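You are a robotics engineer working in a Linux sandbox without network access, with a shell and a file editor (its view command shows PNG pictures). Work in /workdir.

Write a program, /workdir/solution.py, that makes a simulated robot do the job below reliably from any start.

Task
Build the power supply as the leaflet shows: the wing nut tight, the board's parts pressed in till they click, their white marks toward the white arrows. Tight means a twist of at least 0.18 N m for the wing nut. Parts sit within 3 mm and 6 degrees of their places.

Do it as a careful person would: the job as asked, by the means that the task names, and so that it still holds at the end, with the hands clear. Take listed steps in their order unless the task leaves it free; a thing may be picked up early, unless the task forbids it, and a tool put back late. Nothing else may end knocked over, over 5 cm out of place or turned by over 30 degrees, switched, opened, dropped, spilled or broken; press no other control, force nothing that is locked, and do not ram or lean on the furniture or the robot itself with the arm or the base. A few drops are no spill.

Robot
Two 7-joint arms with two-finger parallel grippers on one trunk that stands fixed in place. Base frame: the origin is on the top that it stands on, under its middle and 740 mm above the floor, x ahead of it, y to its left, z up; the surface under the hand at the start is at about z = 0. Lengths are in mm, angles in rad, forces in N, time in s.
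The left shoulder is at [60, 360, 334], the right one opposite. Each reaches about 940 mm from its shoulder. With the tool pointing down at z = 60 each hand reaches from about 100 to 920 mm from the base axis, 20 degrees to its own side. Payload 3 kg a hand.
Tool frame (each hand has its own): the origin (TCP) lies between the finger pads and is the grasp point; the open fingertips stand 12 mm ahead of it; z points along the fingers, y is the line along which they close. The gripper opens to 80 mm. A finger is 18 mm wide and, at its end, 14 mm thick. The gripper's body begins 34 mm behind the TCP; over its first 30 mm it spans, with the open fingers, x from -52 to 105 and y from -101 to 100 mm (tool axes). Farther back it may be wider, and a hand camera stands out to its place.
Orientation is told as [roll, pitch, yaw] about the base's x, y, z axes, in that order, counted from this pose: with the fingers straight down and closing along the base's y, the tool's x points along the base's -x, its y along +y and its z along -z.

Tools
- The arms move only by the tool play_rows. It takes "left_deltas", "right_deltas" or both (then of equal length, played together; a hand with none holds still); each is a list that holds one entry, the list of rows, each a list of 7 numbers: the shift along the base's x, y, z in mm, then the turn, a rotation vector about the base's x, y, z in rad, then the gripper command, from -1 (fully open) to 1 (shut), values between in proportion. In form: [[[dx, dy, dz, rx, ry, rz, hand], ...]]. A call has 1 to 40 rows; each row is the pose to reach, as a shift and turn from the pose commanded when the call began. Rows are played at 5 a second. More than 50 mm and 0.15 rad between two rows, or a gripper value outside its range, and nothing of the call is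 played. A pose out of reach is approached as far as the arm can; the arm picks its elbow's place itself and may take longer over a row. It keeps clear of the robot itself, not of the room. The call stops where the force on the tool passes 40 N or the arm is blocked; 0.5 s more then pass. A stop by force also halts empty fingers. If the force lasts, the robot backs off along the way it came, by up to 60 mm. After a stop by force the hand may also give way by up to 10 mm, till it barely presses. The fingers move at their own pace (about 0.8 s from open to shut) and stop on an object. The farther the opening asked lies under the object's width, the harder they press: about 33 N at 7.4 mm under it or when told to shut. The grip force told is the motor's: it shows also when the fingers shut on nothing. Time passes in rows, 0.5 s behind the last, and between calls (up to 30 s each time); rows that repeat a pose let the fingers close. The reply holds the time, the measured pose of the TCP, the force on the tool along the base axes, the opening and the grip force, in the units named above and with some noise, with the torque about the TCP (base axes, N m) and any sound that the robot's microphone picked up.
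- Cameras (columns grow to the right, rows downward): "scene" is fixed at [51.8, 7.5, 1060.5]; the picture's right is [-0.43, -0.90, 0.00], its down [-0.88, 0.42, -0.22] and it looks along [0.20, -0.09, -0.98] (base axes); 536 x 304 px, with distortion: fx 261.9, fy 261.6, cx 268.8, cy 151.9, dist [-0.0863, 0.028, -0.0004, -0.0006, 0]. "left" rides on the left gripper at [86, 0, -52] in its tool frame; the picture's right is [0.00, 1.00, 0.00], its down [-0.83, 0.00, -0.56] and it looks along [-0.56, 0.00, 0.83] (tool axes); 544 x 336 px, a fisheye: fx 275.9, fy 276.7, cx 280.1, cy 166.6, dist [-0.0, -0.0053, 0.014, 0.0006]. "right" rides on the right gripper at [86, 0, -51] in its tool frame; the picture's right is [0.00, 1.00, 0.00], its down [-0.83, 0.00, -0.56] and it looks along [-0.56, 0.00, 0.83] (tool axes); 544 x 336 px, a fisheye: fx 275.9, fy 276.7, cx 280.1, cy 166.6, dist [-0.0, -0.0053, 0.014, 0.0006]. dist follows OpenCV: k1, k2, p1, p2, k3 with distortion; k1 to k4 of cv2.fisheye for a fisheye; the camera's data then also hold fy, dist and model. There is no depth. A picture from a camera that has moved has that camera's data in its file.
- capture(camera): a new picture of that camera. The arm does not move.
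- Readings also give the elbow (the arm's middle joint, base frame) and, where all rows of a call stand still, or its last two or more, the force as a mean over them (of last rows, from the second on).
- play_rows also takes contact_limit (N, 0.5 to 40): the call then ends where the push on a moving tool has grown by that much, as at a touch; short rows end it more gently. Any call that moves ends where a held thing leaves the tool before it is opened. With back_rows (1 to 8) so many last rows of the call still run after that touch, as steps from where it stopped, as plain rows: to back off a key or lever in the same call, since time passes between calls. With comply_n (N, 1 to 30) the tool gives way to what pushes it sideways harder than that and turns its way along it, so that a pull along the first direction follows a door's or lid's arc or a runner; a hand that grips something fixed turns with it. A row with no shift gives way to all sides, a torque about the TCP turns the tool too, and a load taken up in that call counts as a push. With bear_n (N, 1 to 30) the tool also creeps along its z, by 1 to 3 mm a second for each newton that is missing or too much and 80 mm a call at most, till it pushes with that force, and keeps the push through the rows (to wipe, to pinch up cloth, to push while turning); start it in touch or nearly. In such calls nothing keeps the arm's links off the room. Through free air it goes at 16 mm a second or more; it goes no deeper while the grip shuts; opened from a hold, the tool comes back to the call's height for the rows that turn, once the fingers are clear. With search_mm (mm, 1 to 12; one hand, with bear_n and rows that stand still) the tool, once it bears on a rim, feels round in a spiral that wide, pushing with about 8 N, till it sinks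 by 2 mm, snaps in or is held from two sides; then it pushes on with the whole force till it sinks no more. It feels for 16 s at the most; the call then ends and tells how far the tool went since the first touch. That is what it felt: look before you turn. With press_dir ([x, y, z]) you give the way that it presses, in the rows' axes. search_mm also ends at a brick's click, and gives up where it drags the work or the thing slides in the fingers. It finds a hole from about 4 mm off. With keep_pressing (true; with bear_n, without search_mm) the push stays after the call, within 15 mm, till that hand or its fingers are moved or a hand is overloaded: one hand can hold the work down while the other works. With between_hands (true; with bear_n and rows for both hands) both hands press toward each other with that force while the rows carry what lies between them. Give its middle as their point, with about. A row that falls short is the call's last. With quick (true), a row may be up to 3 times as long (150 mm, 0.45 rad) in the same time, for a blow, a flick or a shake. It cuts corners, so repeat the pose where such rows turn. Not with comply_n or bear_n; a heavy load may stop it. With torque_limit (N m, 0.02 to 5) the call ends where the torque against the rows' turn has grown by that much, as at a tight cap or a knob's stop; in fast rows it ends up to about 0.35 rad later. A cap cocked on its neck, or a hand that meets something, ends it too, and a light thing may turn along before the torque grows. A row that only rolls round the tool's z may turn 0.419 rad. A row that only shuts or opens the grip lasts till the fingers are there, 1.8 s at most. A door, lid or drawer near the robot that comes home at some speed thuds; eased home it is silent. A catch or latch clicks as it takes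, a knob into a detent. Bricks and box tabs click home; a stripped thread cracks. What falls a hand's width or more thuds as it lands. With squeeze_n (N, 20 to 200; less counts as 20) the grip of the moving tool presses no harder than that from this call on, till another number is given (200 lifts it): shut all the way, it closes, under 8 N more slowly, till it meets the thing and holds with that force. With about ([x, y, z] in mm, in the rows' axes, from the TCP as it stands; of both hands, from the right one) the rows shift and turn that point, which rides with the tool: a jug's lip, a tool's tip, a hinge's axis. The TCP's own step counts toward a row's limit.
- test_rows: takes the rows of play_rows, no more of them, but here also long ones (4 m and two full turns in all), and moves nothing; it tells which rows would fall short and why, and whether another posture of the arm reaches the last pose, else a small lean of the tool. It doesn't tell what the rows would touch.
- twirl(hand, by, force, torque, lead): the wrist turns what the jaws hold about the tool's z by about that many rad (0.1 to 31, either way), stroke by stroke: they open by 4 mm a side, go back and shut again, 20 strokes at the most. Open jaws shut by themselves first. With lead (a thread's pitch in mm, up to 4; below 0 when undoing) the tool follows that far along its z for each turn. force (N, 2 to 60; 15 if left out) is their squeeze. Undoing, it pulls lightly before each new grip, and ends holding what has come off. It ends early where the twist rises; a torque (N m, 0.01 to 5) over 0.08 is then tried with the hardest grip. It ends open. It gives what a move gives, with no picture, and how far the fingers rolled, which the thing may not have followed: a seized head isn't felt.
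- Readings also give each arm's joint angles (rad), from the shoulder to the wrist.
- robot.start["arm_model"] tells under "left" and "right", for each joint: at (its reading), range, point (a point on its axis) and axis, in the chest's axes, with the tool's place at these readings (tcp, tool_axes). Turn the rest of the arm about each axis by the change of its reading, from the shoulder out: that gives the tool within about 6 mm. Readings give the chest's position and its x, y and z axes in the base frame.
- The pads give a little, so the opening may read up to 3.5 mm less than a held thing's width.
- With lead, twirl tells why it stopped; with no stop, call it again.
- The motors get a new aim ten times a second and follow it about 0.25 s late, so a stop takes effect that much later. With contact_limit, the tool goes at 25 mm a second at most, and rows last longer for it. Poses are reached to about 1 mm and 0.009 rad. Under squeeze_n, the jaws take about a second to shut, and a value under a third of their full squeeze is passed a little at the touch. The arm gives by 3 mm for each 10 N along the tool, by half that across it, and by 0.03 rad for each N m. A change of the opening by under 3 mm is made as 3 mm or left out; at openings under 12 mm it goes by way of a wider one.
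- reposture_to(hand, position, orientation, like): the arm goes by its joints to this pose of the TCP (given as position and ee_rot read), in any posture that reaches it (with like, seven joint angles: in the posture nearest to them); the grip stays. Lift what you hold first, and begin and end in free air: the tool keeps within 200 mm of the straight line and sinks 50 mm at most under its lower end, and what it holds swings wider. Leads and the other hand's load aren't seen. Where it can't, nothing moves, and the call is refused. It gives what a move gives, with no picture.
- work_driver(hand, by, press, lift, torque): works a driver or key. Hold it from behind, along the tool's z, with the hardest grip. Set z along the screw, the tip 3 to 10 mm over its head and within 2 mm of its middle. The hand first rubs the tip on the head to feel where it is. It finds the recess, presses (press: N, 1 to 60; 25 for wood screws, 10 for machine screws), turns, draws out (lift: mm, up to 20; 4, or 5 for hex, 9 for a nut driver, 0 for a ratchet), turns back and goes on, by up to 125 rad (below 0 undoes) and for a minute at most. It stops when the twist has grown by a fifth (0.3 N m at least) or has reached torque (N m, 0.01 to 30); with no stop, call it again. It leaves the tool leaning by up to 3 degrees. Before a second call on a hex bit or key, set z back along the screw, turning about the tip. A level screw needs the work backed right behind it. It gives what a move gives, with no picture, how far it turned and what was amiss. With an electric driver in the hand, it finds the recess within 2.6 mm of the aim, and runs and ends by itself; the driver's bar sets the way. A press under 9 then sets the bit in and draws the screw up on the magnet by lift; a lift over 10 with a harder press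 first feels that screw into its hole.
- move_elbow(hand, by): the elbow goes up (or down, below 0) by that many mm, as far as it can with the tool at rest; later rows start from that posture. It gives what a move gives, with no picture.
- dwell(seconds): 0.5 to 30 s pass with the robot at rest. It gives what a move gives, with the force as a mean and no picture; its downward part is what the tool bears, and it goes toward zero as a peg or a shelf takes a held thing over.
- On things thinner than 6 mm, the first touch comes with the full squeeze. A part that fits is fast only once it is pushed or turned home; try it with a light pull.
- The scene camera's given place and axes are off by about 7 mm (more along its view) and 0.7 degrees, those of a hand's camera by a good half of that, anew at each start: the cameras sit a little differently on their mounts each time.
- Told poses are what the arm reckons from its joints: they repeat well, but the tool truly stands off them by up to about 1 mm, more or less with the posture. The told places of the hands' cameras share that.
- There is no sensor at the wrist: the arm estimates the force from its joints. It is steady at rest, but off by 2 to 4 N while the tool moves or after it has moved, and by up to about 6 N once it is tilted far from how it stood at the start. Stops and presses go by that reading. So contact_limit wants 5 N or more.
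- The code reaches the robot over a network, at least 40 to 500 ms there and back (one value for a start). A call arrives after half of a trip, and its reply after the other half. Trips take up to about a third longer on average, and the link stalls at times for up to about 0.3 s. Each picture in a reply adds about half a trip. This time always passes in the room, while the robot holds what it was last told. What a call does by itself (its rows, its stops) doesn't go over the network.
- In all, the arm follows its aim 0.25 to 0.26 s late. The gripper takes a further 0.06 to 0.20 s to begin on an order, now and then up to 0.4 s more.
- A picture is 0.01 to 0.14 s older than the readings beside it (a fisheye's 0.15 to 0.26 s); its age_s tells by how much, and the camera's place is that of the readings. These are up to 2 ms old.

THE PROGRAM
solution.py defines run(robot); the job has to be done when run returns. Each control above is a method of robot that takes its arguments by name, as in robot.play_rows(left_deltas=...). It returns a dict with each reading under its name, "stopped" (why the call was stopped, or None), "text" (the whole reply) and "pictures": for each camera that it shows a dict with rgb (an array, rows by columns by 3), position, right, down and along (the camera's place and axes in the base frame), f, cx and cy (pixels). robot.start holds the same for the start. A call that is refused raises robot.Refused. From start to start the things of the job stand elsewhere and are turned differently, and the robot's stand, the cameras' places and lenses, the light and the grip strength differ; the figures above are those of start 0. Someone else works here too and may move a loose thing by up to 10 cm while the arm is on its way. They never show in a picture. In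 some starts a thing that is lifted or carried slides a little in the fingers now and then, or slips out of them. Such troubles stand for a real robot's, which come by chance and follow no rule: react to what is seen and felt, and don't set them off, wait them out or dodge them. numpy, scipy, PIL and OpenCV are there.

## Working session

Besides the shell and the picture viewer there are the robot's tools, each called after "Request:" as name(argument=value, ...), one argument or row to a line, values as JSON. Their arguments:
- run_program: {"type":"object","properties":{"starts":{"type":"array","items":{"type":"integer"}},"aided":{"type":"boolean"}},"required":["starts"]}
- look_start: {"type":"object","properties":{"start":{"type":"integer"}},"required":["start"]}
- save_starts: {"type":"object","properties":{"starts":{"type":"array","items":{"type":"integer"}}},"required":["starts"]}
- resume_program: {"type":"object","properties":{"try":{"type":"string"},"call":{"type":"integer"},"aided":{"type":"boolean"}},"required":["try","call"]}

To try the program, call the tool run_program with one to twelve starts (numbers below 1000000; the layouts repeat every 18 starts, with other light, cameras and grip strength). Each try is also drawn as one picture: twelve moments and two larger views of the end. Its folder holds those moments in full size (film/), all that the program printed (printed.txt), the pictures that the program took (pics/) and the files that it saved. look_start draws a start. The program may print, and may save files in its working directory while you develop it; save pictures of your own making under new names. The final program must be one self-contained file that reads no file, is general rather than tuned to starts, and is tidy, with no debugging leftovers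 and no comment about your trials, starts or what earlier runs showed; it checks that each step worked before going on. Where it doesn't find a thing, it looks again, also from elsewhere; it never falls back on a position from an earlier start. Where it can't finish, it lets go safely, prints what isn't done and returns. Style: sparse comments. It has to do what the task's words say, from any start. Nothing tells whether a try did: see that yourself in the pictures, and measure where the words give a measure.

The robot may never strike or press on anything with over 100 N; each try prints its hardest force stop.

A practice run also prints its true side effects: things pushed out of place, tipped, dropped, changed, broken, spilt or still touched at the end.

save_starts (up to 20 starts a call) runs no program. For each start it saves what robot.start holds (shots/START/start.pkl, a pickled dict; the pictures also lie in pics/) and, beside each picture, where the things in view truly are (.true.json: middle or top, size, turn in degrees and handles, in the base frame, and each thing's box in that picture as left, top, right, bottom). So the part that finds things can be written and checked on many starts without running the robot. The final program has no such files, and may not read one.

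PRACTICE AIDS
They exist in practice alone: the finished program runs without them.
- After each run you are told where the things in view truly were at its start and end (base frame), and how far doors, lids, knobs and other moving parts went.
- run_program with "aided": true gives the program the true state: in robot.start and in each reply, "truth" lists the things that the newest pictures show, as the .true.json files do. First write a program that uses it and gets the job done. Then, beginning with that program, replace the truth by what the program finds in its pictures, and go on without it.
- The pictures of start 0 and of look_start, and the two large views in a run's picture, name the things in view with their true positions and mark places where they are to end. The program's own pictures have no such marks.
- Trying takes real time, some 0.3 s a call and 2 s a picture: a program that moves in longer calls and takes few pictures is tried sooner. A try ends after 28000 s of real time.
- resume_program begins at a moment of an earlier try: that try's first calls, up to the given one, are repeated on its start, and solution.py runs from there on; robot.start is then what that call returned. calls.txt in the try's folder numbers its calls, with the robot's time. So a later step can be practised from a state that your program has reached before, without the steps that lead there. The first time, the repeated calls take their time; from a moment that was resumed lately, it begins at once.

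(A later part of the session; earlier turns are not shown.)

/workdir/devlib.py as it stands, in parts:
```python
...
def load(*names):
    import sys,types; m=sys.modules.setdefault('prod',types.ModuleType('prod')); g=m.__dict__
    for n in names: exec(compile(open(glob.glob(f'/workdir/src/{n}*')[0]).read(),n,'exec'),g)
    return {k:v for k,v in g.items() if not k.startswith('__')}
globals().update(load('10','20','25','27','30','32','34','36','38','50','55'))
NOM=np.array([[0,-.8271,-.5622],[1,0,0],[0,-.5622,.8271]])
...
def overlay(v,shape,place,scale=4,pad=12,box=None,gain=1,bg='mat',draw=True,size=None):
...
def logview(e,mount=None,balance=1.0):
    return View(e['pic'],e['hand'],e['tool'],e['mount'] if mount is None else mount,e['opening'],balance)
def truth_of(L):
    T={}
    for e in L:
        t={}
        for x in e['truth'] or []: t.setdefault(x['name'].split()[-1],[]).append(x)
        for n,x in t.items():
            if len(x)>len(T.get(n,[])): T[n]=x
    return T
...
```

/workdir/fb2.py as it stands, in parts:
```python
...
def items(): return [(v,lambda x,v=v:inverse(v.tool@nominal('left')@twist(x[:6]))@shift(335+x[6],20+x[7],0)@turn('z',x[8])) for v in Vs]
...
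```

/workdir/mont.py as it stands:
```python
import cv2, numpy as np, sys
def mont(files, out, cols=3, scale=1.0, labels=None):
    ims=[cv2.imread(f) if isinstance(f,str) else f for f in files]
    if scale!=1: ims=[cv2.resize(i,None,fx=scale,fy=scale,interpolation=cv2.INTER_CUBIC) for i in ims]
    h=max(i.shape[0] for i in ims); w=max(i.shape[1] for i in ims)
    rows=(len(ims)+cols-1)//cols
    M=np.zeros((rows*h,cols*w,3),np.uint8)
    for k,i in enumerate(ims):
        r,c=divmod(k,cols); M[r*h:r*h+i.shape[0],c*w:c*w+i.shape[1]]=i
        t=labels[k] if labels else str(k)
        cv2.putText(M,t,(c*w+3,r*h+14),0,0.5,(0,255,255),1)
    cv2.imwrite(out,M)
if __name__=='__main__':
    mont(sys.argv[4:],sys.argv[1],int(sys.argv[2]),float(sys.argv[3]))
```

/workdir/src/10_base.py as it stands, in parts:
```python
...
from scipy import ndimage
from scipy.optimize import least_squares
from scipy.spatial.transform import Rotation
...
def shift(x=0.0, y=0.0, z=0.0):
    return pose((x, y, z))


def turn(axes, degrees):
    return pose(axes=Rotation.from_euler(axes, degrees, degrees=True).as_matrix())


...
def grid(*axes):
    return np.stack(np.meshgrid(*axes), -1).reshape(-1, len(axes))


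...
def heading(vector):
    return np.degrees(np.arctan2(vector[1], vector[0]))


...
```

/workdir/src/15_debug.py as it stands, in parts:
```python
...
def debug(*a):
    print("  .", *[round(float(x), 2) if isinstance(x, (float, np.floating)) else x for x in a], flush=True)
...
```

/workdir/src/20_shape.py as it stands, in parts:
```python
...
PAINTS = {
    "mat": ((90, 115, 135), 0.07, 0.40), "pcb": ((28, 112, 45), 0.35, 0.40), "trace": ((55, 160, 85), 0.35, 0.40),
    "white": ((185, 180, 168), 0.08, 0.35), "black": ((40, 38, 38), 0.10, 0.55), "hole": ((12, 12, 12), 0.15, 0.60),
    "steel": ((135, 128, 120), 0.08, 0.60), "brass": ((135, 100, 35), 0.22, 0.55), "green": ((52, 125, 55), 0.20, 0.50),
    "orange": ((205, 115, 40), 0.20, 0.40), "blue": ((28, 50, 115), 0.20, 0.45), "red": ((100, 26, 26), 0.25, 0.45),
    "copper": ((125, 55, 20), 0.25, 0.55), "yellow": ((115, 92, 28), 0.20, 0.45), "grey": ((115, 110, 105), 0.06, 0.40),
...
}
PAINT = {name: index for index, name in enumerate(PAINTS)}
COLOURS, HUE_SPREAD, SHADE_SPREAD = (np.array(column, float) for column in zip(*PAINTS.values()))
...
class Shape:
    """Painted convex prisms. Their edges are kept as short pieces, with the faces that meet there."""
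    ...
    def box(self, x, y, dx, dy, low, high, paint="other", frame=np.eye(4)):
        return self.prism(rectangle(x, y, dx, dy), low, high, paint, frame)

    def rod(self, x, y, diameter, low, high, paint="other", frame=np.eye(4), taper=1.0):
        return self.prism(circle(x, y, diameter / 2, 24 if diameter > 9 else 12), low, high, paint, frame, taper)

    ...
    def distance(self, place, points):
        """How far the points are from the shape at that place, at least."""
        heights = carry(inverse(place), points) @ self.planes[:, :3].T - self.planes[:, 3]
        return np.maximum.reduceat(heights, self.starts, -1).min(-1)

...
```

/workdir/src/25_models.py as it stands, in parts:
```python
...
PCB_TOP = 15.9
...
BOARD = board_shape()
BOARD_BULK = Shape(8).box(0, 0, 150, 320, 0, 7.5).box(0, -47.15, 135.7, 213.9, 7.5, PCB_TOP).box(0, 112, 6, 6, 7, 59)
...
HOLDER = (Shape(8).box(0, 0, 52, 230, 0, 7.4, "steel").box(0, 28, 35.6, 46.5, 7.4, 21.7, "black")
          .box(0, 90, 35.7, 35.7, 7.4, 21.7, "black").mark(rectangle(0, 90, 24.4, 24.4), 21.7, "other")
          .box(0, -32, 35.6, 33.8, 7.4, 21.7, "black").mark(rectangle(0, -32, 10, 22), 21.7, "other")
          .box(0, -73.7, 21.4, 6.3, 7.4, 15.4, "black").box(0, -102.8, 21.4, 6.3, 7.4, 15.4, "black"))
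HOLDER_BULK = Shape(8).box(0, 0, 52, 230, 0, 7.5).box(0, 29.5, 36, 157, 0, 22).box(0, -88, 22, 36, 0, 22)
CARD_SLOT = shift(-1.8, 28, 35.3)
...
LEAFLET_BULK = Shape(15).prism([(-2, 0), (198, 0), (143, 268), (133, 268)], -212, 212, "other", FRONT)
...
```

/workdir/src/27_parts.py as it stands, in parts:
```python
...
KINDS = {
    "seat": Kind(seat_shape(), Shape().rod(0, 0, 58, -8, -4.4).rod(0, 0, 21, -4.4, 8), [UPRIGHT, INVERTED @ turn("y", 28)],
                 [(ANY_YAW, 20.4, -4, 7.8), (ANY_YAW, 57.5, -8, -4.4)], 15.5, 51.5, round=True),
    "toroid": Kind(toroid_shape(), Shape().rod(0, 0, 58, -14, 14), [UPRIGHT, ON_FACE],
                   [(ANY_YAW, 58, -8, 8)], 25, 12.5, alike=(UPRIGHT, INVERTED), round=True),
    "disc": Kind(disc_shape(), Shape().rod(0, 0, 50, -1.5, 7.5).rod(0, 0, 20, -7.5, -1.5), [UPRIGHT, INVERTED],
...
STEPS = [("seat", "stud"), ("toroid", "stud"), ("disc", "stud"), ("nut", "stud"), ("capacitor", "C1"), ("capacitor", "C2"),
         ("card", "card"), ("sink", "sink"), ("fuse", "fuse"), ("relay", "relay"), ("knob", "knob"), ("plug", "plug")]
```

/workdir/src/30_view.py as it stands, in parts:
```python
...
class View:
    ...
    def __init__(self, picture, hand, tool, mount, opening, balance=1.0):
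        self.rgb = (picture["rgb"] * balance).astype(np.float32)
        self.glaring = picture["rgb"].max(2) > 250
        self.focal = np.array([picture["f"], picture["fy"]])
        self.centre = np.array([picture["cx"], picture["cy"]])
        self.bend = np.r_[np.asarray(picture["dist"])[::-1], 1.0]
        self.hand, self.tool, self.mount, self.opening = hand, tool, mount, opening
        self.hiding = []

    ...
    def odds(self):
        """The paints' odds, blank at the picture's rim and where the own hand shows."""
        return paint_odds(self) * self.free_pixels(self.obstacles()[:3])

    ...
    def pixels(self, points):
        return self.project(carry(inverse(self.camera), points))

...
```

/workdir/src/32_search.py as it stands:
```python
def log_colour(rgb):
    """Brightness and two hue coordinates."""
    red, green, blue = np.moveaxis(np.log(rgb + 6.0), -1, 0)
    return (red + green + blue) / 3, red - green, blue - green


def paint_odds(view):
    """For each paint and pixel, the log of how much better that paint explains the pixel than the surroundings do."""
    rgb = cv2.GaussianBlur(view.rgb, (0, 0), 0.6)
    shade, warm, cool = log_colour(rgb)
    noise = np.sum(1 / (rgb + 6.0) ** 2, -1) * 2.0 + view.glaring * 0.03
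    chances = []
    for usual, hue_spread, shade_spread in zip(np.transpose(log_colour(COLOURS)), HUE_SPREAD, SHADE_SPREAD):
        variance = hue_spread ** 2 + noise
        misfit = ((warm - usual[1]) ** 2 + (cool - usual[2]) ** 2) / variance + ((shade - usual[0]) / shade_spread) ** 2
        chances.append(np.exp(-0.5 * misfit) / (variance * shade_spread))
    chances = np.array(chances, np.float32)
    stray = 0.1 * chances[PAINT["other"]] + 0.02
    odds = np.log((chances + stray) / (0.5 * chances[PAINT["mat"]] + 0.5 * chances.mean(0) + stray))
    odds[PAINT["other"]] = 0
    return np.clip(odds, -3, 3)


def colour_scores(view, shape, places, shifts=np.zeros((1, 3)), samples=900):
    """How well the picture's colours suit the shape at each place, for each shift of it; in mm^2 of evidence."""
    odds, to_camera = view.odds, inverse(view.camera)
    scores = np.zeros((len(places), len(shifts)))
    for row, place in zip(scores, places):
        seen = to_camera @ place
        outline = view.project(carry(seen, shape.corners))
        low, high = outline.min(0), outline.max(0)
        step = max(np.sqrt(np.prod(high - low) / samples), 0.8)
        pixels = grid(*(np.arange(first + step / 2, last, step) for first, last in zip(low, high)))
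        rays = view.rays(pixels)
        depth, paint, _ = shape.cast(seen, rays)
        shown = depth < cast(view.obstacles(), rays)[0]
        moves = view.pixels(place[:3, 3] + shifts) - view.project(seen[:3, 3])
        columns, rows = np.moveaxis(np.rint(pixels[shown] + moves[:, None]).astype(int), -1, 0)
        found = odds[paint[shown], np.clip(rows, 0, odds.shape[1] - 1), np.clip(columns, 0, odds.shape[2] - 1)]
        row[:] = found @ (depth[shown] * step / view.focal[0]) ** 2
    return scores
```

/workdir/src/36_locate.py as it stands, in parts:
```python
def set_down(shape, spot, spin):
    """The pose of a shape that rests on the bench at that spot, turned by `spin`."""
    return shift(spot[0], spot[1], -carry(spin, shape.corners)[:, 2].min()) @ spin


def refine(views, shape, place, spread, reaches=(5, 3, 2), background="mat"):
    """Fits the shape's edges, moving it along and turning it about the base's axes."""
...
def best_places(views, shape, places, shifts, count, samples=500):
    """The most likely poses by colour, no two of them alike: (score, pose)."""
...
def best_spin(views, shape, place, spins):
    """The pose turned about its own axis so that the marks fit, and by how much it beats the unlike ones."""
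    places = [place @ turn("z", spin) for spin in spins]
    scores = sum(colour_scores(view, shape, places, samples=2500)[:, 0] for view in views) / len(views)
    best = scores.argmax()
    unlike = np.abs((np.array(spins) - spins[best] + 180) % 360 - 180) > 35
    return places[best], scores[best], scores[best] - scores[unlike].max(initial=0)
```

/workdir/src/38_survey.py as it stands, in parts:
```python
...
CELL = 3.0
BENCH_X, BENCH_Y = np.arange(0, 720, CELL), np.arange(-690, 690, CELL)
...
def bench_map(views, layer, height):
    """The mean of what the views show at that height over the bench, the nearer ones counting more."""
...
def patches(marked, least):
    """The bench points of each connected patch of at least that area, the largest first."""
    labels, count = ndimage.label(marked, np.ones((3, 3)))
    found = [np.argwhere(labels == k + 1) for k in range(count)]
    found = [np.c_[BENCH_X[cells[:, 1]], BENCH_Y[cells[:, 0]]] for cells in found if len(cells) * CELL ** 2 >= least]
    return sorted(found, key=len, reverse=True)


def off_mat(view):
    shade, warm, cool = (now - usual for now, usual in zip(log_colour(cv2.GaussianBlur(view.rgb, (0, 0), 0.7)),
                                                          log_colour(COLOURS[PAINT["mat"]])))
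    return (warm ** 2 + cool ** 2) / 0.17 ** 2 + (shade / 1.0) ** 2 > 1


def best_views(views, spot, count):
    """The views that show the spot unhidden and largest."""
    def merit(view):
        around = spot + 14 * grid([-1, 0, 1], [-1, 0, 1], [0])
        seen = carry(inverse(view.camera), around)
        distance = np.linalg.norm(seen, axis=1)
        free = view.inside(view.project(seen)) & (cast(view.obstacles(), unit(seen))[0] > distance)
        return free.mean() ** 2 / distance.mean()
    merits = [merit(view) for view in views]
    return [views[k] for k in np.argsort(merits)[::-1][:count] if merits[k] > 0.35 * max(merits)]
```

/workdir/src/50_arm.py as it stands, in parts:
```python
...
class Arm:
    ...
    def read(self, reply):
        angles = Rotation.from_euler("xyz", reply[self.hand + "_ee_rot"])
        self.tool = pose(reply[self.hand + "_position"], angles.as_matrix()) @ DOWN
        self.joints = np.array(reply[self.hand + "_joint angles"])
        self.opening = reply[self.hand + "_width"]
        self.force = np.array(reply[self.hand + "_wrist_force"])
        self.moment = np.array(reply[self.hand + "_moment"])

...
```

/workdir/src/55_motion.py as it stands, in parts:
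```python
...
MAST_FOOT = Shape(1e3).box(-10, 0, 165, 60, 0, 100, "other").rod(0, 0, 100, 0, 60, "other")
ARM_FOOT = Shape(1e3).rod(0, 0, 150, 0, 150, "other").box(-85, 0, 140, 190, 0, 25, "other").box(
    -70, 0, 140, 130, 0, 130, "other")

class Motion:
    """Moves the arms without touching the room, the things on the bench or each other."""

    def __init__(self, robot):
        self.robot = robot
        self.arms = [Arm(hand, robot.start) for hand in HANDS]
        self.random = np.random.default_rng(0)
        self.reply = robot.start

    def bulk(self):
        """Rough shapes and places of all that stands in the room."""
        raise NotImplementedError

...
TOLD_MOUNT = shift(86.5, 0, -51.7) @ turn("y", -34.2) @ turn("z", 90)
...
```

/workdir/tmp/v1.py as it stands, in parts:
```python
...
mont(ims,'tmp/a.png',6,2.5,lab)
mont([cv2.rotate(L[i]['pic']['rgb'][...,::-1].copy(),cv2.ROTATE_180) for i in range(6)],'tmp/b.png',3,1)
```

View /workdir/tmp/a.png

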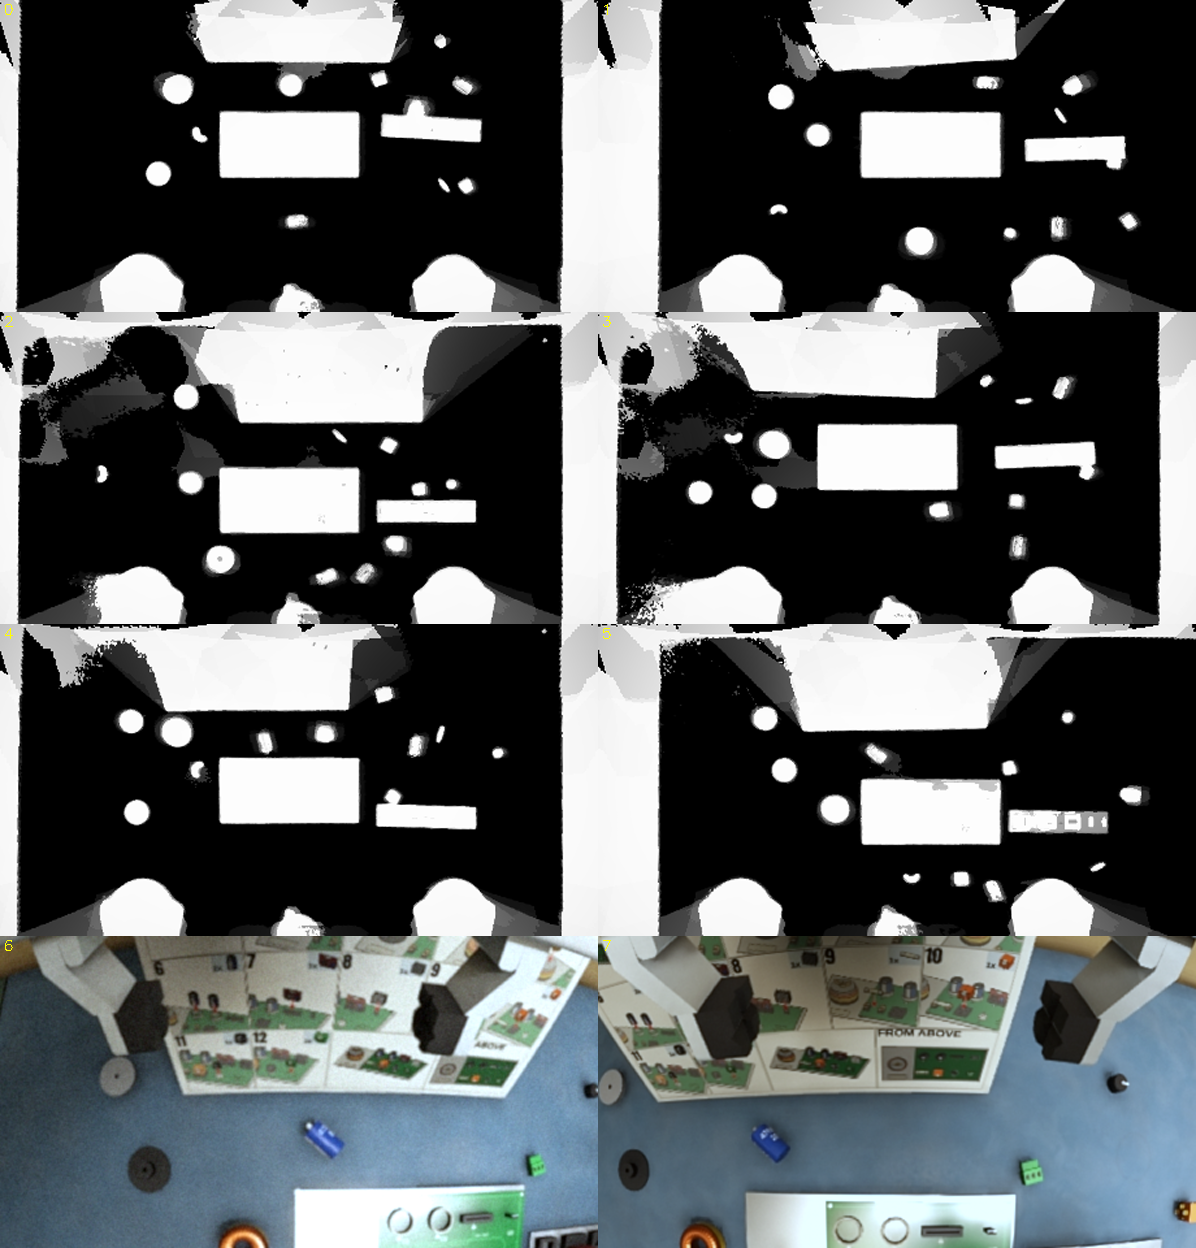

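```bash
cd /workdir; python - <<'E'
s=open('src/38_survey.py').read()
old=s[s.index('def off_mat'):s.index('def best_views')]
new='''def off_mat(view):
    """The pixels that differ from the mat around them."""
    strange = np.dstack(log_colour(cv2.GaussianBlur(view.rgb, (0, 0), 0.7))) - log_colour(COLOURS[PAINT["mat"]])
    strange = (strange / (0.8, 0.15, 0.15)).astype(np.float32)
    matlike = np.exp(-0.4 * np.sum(strange ** 2, 2, keepdims=True))
    around = cv2.GaussianBlur(np.dstack([matlike * strange, matlike]), (0, 0), 18)
    return np.sum((strange - around[..., :3] / (around[..., 3:] + 0.03)) ** 2, 2) > 1


def match(layers, yaws):
    """The pose at which weighted rectangles (x, y, dx, dy, weight) collect the most from their maps."""
    offsets = grid(*[np.arange(-85, 86) * CELL] * 2)
    found = []
    for yaw in yaws:
        local, total = offsets @ turn("z", yaw)[:2, :2], 0
        for image, rectangles in layers:
            kernel = sum(weight * np.all(np.abs(local - (x, y)) < (dx / 2, dy / 2), 1) for x, y, dx, dy, weight in rectangles)
            total = total + cv2.filter2D(image, -1, kernel.reshape(171, 171) * 1.0, borderType=cv2.BORDER_CONSTANT)
        row, column = np.unravel_index(total.argmax(), total.shape)
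        found.append((total.max() * CELL ** 2, BENCH_X[column], BENCH_Y[row], yaw))
    score, x, y, yaw = max(found)
    return score, shift(x, y) @ turn("z", yaw)


def find_board(views):
    filled = bench_map(views, off_mat, 7)
    green = bench_map(views, lambda view: view.odds[PAINT["pcb"]] > 0.5, PCB_TOP)
    score, place = match([(filled, [(0, 0, 150, 320, 2), (0, 0, 190, 360, -1)]),
                          (green, [(0, -47, 136, 214, 2), (0, 0, 150, 320, -1)])], range(-180, 180, 4))
    debug("board", score)
    return refine(best_views(views, place[:3, 3], 3), BOARD, place, (6, 6, 3, 0.005, 0.005, 0.04), (8, 5, 3))[0] \\
        if score > 35000 else None


def find_leaflet(views):
    score, place = match([(bench_map(views, off_mat, 0), [(60, 0, 120, 420, 1), (-10, 0, 20, 420, -4),
                                                         (15, 225, 30, 30, -3), (15, -225, 30, 30, -3)])], range(-30, 31))
    debug("leaflet", score)
    return place if score > 30000 else None


def find_holder(views):
    filled = bench_map(views, off_mat, 7)
    score, place = match([(filled, [(0, 0, 52, 230, 2), (0, 0, 90, 268, -1)])], range(-90, 90, 2))
    debug("holder", score)
    if score < 4000:
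        return None
    views = best_views(views, place[:3, 3], 3)
    place = best_spin(views, HOLDER, place, (0, 180))[0]
    return refine(views, HOLDER, place, (4, 4, 0.5, 0.002, 0.002, 0.03))[0]


def resting_poses(kind, spot, rests):
    """The poses in which a part can lie at a spot."""
    poses = []
    for rest in rests:
        level = abs(rest[2, 2]) > 0.99
        yaws = [0] if level and (kind.round or len(kind.spins) > 4) else range(0, 360, 15)
        spins = kind.spins if len(kind.spins) == 2 and not level else [0]
        poses += [set_down(kind.shape, spot, turn("z", yaw) @ rest @ turn("z", spin)) for yaw in yaws for spin in spins]
    return poses


def find_parts(views, kinds, every_rest):
    """A pose or None for each of the kinds, from the patches on the mat that nothing known explains."""
    spots = [spot for spot in patches(bench_map(views, off_mat, 6) > 0.6, 90) if len(spot) * CELL ** 2 < 9000][:24]
    scores, places = np.zeros((len(kinds), len(spots))), {}
    for column, spot in enumerate(spots):
        near = best_views(views, np.r_[spot.mean(0), 8], 2)
        reach = max(7, np.ptp(spot, axis=0).max() / 4)
        shifts = grid(*[np.linspace(-reach, reach, 9)] * 2, [0])
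        for row, kind in enumerate(kinds):
            if (id(kind), column) not in places:
                poses = resting_poses(kind, spot.mean(0), kind.rests if every_rest else kind.rests[:1])
                score, place = best_places(near, kind.shape, poses, shifts, 1, 200)[0]
                beyond = kind.bulk.distance(place, np.c_[spot, np.full(len(spot), 6)]) > 8
                places[id(kind), column] = score - 0.7 * beyond.sum() * CELL ** 2, place
            scores[row, column] = max(places[id(kind), column][0], 0)
    found = [None] * len(kinds)
    for row, column in zip(*linear_sum_assignment(np.sqrt(scores), maximize=True)):
        debug(row, spots[column].mean(0), scores[row, column], np.sort(scores[row])[-2:], np.sort(scores[:, column])[-2:])
        if scores[row, column] > 60:
            found[row] = places[id(kinds[row]), column][1]
    return found


'''
s=s.replace(old,new)
open('src/38_survey.py','w').write(s)
s=open('src/10_base.py').read()
s=s.replace("import least_squares","import least_squares, linear_sum_assignment")
open('src/10_base.py','w').write(s)
E
sed -i "s/load('10','20'/load('10','15','20'/" devlib.py
cat > tmp/s2.py <<'E'
import sys,time; sys.path.insert(0,'/workdir')
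from devlib import *
import prod
NAME={'toroid':'transformer'}
for s in map(int,sys.argv[1:]):
    L=pickle.load(open(f'runs/011_start{s}/log.pkl','rb')); T=truth_of(L)
    M,W=pickle.load(open(f'tmp/cal{s}.pkl','rb'))
    V=[logview(e,TOLD_MOUNT,W[e['hand']]) for e in L if e['tag']=='survey']
    t=time.time(); B=find_board(V); print('board',B[:3,3]-[*T['chassis'][0]['centre'][:2],0],heading(B[:,0]),time.time()-t)
    hid=[(BOARD_BULK,B),(MAST_FOOT,np.eye(4)),(ARM_FOOT,shift(60,360)),(ARM_FOOT,shift(60,-360))]
    for v in V: v.hiding=hid
    F=find_leaflet(V); tl=T['leaflet'][0]; print('leaf',(F@shift(96))[:2,3]-tl['centre'][:2],heading(F[:,0])-tl['yaw']-90,time.time()-t)
    hid.append((LEAFLET_BULK,F))
    for v in V: v.mount=M[v.hand]
    H=find_holder(V); tl=T['holder'][0]; print('holder',H[:2,3]-tl['centre'][:2],heading(H[:,0])-tl['yaw']-90,time.time()-t)
    hid+=[(HOLDER_BULK,H),(KINDS['card'].bulk,H@CARD_SLOT)]
    names=[n for n,_ in STEPS if n!='card']
    P=find_parts(V,[KINDS[n] for n in names],False)
    print([(n,None if p is None else round(min(np.linalg.norm(p[:3,3]-t['centre']) for t in T[NAME.get(n,n)]),1).item()) for n,p in zip(names,P)],time.time()-t)
E
python tmp/s2.py 7 2
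```

```text
  . board 47870.94
board [-0.22  2.37 -5.09] -0.34890290838356885 2.0313010215759277
  . leaflet 29977.69Traceback (most recent call last):
  File "/workdir/tmp/s2.py", line 12, in <module>
    F=find_leaflet(V); tl=T['leaflet'][0]; print('leaf',(F@shift(96))[:2,3]-tl['centre'][:2],heading(F[:,0])-tl['yaw']-90,time.time()-t)
                                                         ~^~~~~~~~~~
ValueError: matmul: Input operand 0 does not have enough dimensions (has 0, gufunc core with signature (n?,k),(k,m?)->(n?,m?) requires 1)
```

```bash
cd /workdir; sed -i 's/return place if score > 30000/return place if score > 15000/' src/38_survey.py; sed -i 's/B=find_board(V);/B=find_board(V); B[2,3]=0;/' tmp/s2.py; python tmp/s2.py 7 2; python tmp/s2.py 9 11 15 16 | grep -v '^  \. [0-9]'
```

```text
  . board 47870.94
board [-0.22  2.37  0.  ] -0.34890290838356885 1.9696176052093506
  . leaflet 29977.69
leaf [-2.01  7.32] -1.0 2.785778522491455
  . holder 8306.06
holder [-310.94  981.3 ] -88.6556203304248 3.690749406814575
  . 0 [317.21 322.72] 4531.48 [   0.   4531.48] [4531.48 5080.21]
  . 1 [512.04 278.74] 3878.8 [   0.  3878.8] [   0.  3878.8]
  . 2 [521.57  18.17] 4272.05 [4272.05 5080.21] [ 225.68 4272.05]
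  . 3 [  50.3  -646.92] 0.0 [0. 0.] [0. 0.]
  . 4 [208.69   3.91] 412.8 [  0.  412.8] [412.8 412.8]
  . 5 [ 433.42 -270.95] 0.0 [  0.  412.8] [0. 0.]
  . 6 [ 535.3  -186.38] 1767.55 [1767.55 1902.49] [1340.12 1767.55]
  . 7 [ 62.4  272.28] 942.16 [898.23 942.16] [ 942.16 1477.99]
  . 8 [ 652.36 -632.48] 0.0 [0. 0.] [   0.   2192.42]
  . 9 [ 622.43 -327.9 ] 638.55 [ 638.55 1340.12] [  0.   638.55]
  . 10 [ 471.09 -616.46] 0.0 [0. 0.] [   0.   2955.24]
[('seat', 0.8), ('toroid', 1.6), ('disc', 1.8), ('nut', None), ('capacitor', 2.7), ('capacitor', None), ('sink', 0.8), ('fuse', 656.4), ('relay', None), ('knob', 2.7), ('plug', None)] 10.062877655029297
  . board 39837.01
board [-5.38 -3.73  0.  ] -0.48655940728956804 2.123037099838257
  . leaflet 29758.31
leaf [-4.01 -0.32] 0.0 2.99837327003479
  . holder 6005.03
holder [-1.96 -1.46] 0.03768055697604211 4.005666494369507
  . 0 [380.97 258.76] 4425.65 [ 770.46 4425.65] [3666.53 4425.65]
  . 1 [291.46 141.1 ] 1611.08 [   0.   1611.08] [   0.   1611.08]
  . 2 [499.1  303.38] 4496.51 [3666.53 4496.51] [ 148.02 4496.51]
  . 3 [ 324.11 -540.9 ] 0.0 [0. 0.] [0. 0.]
  . 4 [418.09  46.77] 521.24 [273.41 521.24] [521.24 521.24]
  . 5 [ 102.5  -225.44] 273.41 [273.41 521.24] [273.41 273.41]
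  . 6 [ 130.42 -149.61] 1625.15 [1625.15 2056.56] [1215.16 1625.15]
  . 7 [  61.65 -273.19] 940.57 [898.32 940.57] [ 940.57 1881.87]
  . 8 [131.91 -35.64] 0.0 [0. 0.] [  0.  161.3]
  . 9 [ 502.92 -395.04] 786.21 [ 786.21 1215.16] [  0.   786.21]
  . 10 [ 385.99 -260.54] 821.02 [  0.   821.02] [  0.   821.02]
[('seat', 0.3), ('toroid', 1.8), ('disc', 2.6), ('nut', None), ('capacitor', 1.9), ('capacitor', 2.3), ('sink', 1.1), ('fuse', 208.0), ('relay', None), ('knob', 2.2), ('plug', 1.6)] 10.730899572372437
  . board 46859.96
board [ 2.64 -0.91  0.  ] 0.5338742333888711 2.028170108795166
  . leaflet 31791.28
leaf [4.77 5.7 ] 1.0 2.8855504989624023
  . holder 8011.69
holder [-261.93  987.55] 88.66227354569628 3.8754734992980957
[('seat', 2.3), ('toroid', 1.5), ('disc', 2.0), ('nut', None), ('capacitor', 2.9), ('capacitor', 1.6), ('sink', 823.1), ('fuse', 764.0), ('relay', 3.7), ('knob', 275.4), ('plug', None)] 8.859658479690552
  . board 39176.79
board [ 0.07 -0.42  0.  ] -0.1649494731128547 1.9365899562835693
  . leaflet 28649.64
leaf [-4.01 -2.32] 1.0 2.8005101680755615
  . holder 8864.95
holder [212.55 968.72] -91.05203089663225 3.7565183639526367
[('seat', 114.1), ('toroid', 2.6), ('disc', 0.9), ('nut', 1.1), ('capacitor', 2.0), ('capacitor', None), ('sink', 476.9), ('fuse', 606.8), ('relay', None), ('knob', 169.6), ('plug', 0.7)] 11.679773569107056
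  . board 47411.24
board [-1.17 -1.33  0.  ] -0.001270275170455204 2.0904922485351562
  . leaflet 36611.03
leaf [-4.06 -1.35] 0.0 3.0022342205047607
  . holder 8787.97
holder [-275.85 1013.26] 91.3952493735851 4.086893081665039
[('seat', 371.9), ('toroid', 2.0), ('disc', 144.4), ('nut', 2.2), ('capacitor', 2.2), ('capacitor', 5.5), ('sink', 763.0), ('fuse', 731.3), ('relay', None), ('knob', 285.0), ('plug', 1.8)] 12.418965816497803
  . board 46733.2
board [-3.33 -1.37  0.  ] 0.06657222709257903 2.1770589351654053
  . leaflet 38038.66
leaf [-3.  0.] 0.0 3.074387550354004
  . holder 8864.39
holder [211.88 963.95] 92.2838937352945 4.097696542739868
[('seat', 1.6), ('toroid', 1.4), ('disc', 1.3), ('nut', None), ('capacitor', 1.1), ('capacitor', 1.2), ('sink', 1.9), ('fuse', 728.3), ('relay', 2.5), ('knob', 1.6), ('plug', None)] 10.675832271575928
```

```bash
cd /workdir; cat > tmp/s3.py <<'E'
import sys,time; sys.path.insert(0,'/workdir')
from devlib import *
out=[]
for s in (7,9,11,15,16,2):
    L=pickle.load(open(f'runs/011_start{s}/log.pkl','rb')); T=truth_of(L)
    M,W=pickle.load(open(f'tmp/cal{s}.pkl','rb'))
    V=[logview(e,M[e['hand']],W[e['hand']]) for e in L if e['tag']=='survey']
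    for k in (0,1):
      for n in ('seat','transformer','disc','nut','capacitor','sink','fuse','relay','knob','plug'):
        c=np.array(T[n][0]['centre']); v=(best_views(V,c,2)*2)[k]; u=v.pixels(c)
        out.append(cv2.resize(cv2.getRectSubPix(v.rgb,(44,44),tuple(u)).clip(0,255).astype(np.uint8)[::-1,::-1,::-1],(110,110),interpolation=cv2.INTER_CUBIC))
mont(out,'tmp/a.png',10,1,labels=['']*200)
E
python tmp/s3.py
```

```text
(no output)
```

View /workdir/tmp/a.png

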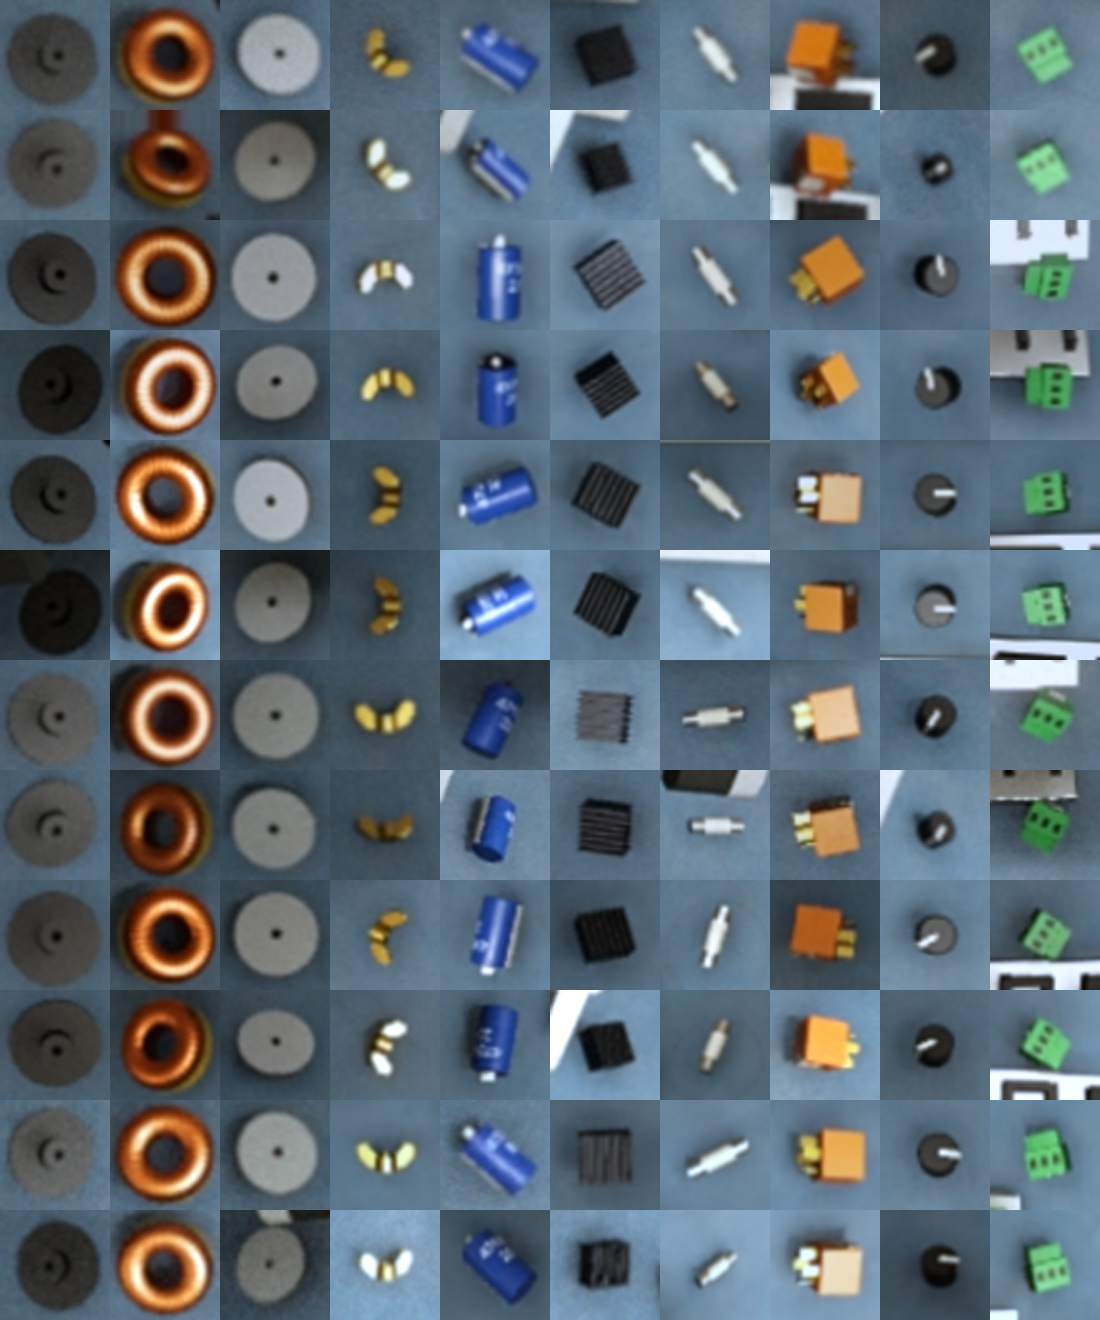

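```bash
cd /workdir; python - <<'E'
s=open('src/32_search.py').read()
old=s[s.index('def paint_odds'):s.index('def colour_scores')]
new='''def odds_table():
    """For each paint and colour, the log of how much better that paint explains it than the surroundings do."""
    rgb = (np.indices((LEVELS,) * 3).reshape(3, -1).T * 16 / (LEVELS - 1)) ** 2
    shade, warm, cool = log_colour(rgb)
    noise = 2 * np.sum(1 / (rgb + 6.0) ** 2, -1)
    chances = np.zeros((len(PAINTS), len(rgb)))
    for row, (name, (colour, hue_spread, shade_spread)) in zip(chances, PAINTS.items()):
        gloss = 0 if name in ("mat", "hole", "other") else 1
        for sheen, share in ((0, 0.6), (22, 0.22), (55, 0.12), (110, 0.04), (200, 0.02)):
            lit = np.multiply(colour, 1 + sheen / 45) if name in METALS else np.add(colour, gloss * sheen)
            usual = log_colour(np.minimum(lit, 255))
            variance = (hue_spread / (1 + gloss * sheen / 150)) ** 2 + noise
            misfit = ((warm - usual[1]) ** 2 + (cool - usual[2]) ** 2) / variance + ((shade - usual[0]) / shade_spread) ** 2
            row += share * np.exp(-0.5 * misfit) / (variance * shade_spread)
    stray = 0.1 * chances[PAINT["other"]] + 0.02
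    odds = np.log((chances + stray) / (0.7 * chances[PAINT["mat"]] + 0.3 * chances.mean(0) + stray))
    odds[PAINT["other"]] = 0
    return np.clip(odds, -3, 3).astype(np.float32).reshape(-1, LEVELS, LEVELS, LEVELS)


LEVELS = 65
ODDS = odds_table()


def paint_odds(view):
    rgb = cv2.GaussianBlur(np.where(view.glaring, 255, np.minimum(view.rgb, 255)), (0, 0), 0.6)
    red, green, blue = np.moveaxis(np.rint(np.sqrt(rgb) * (LEVELS - 1) / 16).astype(int), -1, 0)
    return ODDS[:, red, green, blue]


'''
s=s.replace(old,new)
open('src/32_search.py','w').write(s)
s=open('src/30_view.py').read()
s=s.replace('picture["rgb"].max(2) > 250','picture["rgb"] > 248')
open('src/30_view.py','w').write(s)
s=open('src/20_shape.py').read()
s=s.replace('PAINT = {name','METALS = ("steel", "brass", "copper")\nPAINT = {name')
open('src/20_shape.py','w').write(s)

s=open('src/38_survey.py').read()
old=s[s.index('def match'):s.index('def match')]
s=s.replace('def match(','''def filled_map(views, height):
    """Where something stands on the mat."""
    bare = patches(bench_map(views, lambda view: ~off_mat(view), height) > 0.7, 0)[0]
    inside = np.zeros((len(BENCH_Y), len(BENCH_X)), np.uint8)
    cv2.fillConvexPoly(inside, cv2.convexHull(np.rint((bare - (BENCH_X[0], BENCH_Y[0])) / CELL).astype(np.int32)), 1)
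    return bench_map(views, off_mat, height) * cv2.erode(inside, np.ones((5, 5)))


def match(''',1)
s=s.replace("filled = bench_map(views, off_mat, 7)","filled = filled_map(views, 7)").replace("patches(bench_map(views, off_mat, 6) > 0.6, 90)","patches(filled_map(views, 6) > 0.6, 90)")
open('src/38_survey.py','w').write(s)
s=open('src/55_motion.py').read()
s=s.replace('''

class Motion:''','''ARM_TRUNK = Shape(1e3).rod(0, 0, 190, 0, 400).box(-85, 0, 150, 220, 0, 130)


class Motion:''',1).replace('other")\n\nARM_TRUNK','other")\nARM_TRUNK')
open('src/55_motion.py','w').write(s)
E
sed -i 's/ARM_FOOT/ARM_TRUNK/g' tmp/s2.py; python tmp/s2.py 7 2; python tmp/s2.py 9 11 15 16 | grep -v '^  \. [0-9]'
```

```text
  . board 52727.95
board [-0.22  2.37  0.  ] -0.34890290838356885 2.045417547225952
  . leaflet 29977.69
leaf [-2.01  7.32] -1.0 2.8218533992767334
  . holder 7450.35
holder [-0.59 -0.65] -0.5162454815965276 4.11400032043457
  . 0 [317.21 322.72] 6357.19 [2779.34 6357.19] [5453.54 6357.19]
  . 1 [512.04 278.74] 4278.6 [   0.  4278.6] [ 247.06 4278.6 ]
  . 2 [ 471.09 -616.46] 3791.56 [4594.99 5453.54] [1918.62 3791.56]
  . 3 [  73.78 -628.63] 0.0 [  0.   560.85] [   0.   1081.57]
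  . 4 [ 519.42 -379.52] 681.62 [660.54 681.62] [681.62 681.62]
  . 5 [208.69   3.91] 660.54 [660.54 681.62] [660.54 660.54]
  . 6 [521.57  18.17] 1623.75 [1661.94 2646.2 ] [2779.34 4594.99]
  . 7 [ 290.63 -335.93] 615.94 [359.04 615.94] [  0.   615.94]
  . 8 [ 468.16 -272.41] 1295.7 [ 247.06 1295.7 ] [ 560.85 1295.7 ]
  . 9 [ 535.3  -186.38] 1354.26 [ 765.2  1354.26] [1354.26 1661.94]
  . 10 [ 289.67 -386.84] 1417.47 [   0.   1417.47] [   0.   1417.47]
[('seat', 0.8), ('toroid', 1.6), ('disc', 692.5), ('nut', None), ('capacitor', 2.1), ('capacitor', 2.7), ('sink', 207.6), ('fuse', 1.1), ('relay', 6.2), ('knob', 166.7), ('plug', 1.4)] 9.56000304222107
  . board 47102.82
board [-5.38 -3.73  0.  ] -0.48655940728956804 2.111361026763916
  . leaflet 29758.31
leaf [-4.01 -0.32] 0.0 2.919591188430786
  . holder 6005.03
holder [-1.96 -1.46] 0.03768055697604211 4.282265663146973
  . 0 [380.97 258.76] 5823.38 [4647.22 5823.38] [3985.67 5823.38]
  . 1 [291.46 141.1 ] 1993.18 [   0.   1993.18] [   0.   1993.18]
  . 2 [499.1  303.38] 4953.26 [3985.67 4953.26] [2948.14 4953.26]
  . 3 [131.91 -35.64] 0.0 [ 0.   43.44] [  0.   324.08]
  . 4 [ 102.37 -225.59] 718.22 [718.22 951.62] [718.22 718.22]
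  . 5 [418.09  46.77] 951.62 [718.22 951.62] [951.62 951.62]
  . 6 [676.92 224.42] 3004.07 [2685.3  3004.07] [3004.07 4647.22]
  . 7 [340.5  78. ] 993.04 [531.81 993.04] [ 993.04 2125.65]
  . 8 [ 324.11 -540.9 ] 786.66 [  0.   786.66] [ 43.44 786.66]
  . 9 [ 130.42 -149.61] 1289.4 [1289.4  1315.79] [1289.4 1711.6]
  . 10 [ 385.99 -260.54] 1651.32 [   0.   1651.32] [   0.   1651.32]
[('seat', 0.3), ('toroid', 1.8), ('disc', 2.6), ('nut', None), ('capacitor', 2.3), ('capacitor', 1.9), ('sink', 658.9), ('fuse', 562.5), ('relay', 4.0), ('knob', 441.1), ('plug', 1.6)] 9.252988338470459
  . board 51439.59
board [ 2.64 -0.91  0.  ] 0.5338742333888711 2.0101335048675537
  . leaflet 31791.28
leaf [4.77 5.7 ] 1.0 2.784965753555298
  . holder 7959.32
holder [-0.29 -0.5 ] 0.6271068062393823 4.140933275222778
[('seat', 1.2), ('toroid', 1.5), ('disc', 2.0), ('nut', None), ('capacitor', 1.6), ('capacitor', 7.9), ('sink', 823.1), ('fuse', 0.7), ('relay', 3.7), ('knob', 275.4), ('plug', 6.0)] 8.72663927078247
  . board 47209.98
board [ 0.07 -0.42  0.  ] -0.1649494731128547 2.174544095993042
  . leaflet 28649.64
leaf [-4.01 -2.32] 1.0 3.008483648300171
  . holder 6663.14
holder [-0.76 -0.26] 0.00537672539708467 4.484775066375732
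[('seat', 2.6), ('toroid', 2.6), ('disc', 0.9), ('nut', 1.1), ('capacitor', 2.0), ('capacitor', 3.0), ('sink', 269.7), ('fuse', 3.7), ('relay', 1.9), ('knob', 169.6), ('plug', 0.7)] 9.672966957092285
  . board 52307.11
board [-1.17 -1.33  0.  ] -0.001270275170455204 1.958115577697754
  . leaflet 36611.03
leaf [-4.06 -1.35] 0.0 2.7234935760498047
  . holder 8102.24
holder [-1.37  0.52] 0.47881084884849656 4.1073949337005615
[('seat', 370.6), ('toroid', 2.6), ('disc', 1.8), ('nut', 2.2), ('capacitor', 2.2), ('capacitor', 5.5), ('sink', 588.4), ('fuse', 3.4), ('relay', 4.9), ('knob', 285.0), ('plug', 1.8)] 8.917463541030884
  . board 52301.36
board [-3.33 -1.37  0.  ] 0.06743722524035053 2.2374532222747803
  . leaflet 38038.66
leaf [-3.  0.] 0.0 3.104175329208374
  . holder 7988.01
holder [-0.62 -0.9 ] 0.3879031441197469 4.5546934604644775
[('seat', 1.6), ('toroid', 1.4), ('disc', 1.3), ('nut', None), ('capacitor', 1.1), ('capacitor', 1.2), ('sink', 1.9), ('fuse', 0.8), ('relay', 2.5), ('knob', 1.6), ('plug', 1.3)] 9.212872505187988
```

```bash
cd /workdir; cat > tmp/s4.py <<'E'
import sys,time; sys.path.insert(0,'/workdir')
from devlib import *
out=[];o2=[]
for s in (7,9,11,15,16,2):
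    L=pickle.load(open(f'runs/011_start{s}/log.pkl','rb')); T=truth_of(L)
    M,W=pickle.load(open(f'tmp/cal{s}.pkl','rb'))
    V=[logview(e,M[e['hand']],W[e['hand']]) for e in L if e['tag']=='survey']
    t=T['leaflet'][0];h=T['holder'][0]
    hid=[(BOARD_BULK,shift(*T['chassis'][0]['centre'][:2])),(MAST_FOOT,np.eye(4)),(ARM_TRUNK,shift(60,360)),(ARM_TRUNK,shift(60,-360)),(LEAFLET_BULK,shift(*t['centre'][:2])@turn('z',t['yaw']+90)@shift(-96)),(HOLDER_BULK,shift(*h['centre'][:2])@turn('z',h['yaw']+90))]
    for v in V: v.hiding=hid
    m=filled_map(V,6)
    out.append((np.dstack([m,m,m>.6]).transpose(1,0,2)[::-1,::-1]*255).astype(np.uint8))
    c=np.array(T['nut'][0]['centre']); near=best_views(V,c,2); k=KINDS['nut']
    sc,P=best_places(near,k.shape,resting_poses(k,c,k.rests[:1]),grid(*[np.linspace(-7,7,9)]*2,[0]),1,200)[0]; print(sc,P[:3,3]-c)
    v=near[0]; o2.append(overlay(v,k.shape,P,size=190)); u=v.pixels(c); o2.append(cv2.resize(cv2.getRectSubPix(v.odds[PAINT['brass']]*40+128,(44,44),tuple(u))[::-1,::-1],(190,190)).astype(np.uint8)[...,None].repeat(3,2))
mont(out,'tmp/a.png',2,1.25); mont(o2,'tmp/b.png',6)
a,b=cv2.imread('tmp/a.png'),cv2.imread('tmp/b.png'); w=min(a.shape[1],b.shape[1]); cv2.imwrite('tmp/a.png',np.vstack([a[:,:w],b[:,:w]]))
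E
python tmp/s4.py
```

```text
-13.04693484840243 [ 0.    0.   -0.62]
-75.8938895316603 [ 0.   -1.75 -0.62]
747.5591762437527 [ 0.    0.   -0.62]
610.8310142279809 [-1.75  0.   -0.62]
72.40022588687486 [-1.75  0.   -0.62]
-327.8545614398222 [ 1.75  1.75 -0.62]
```

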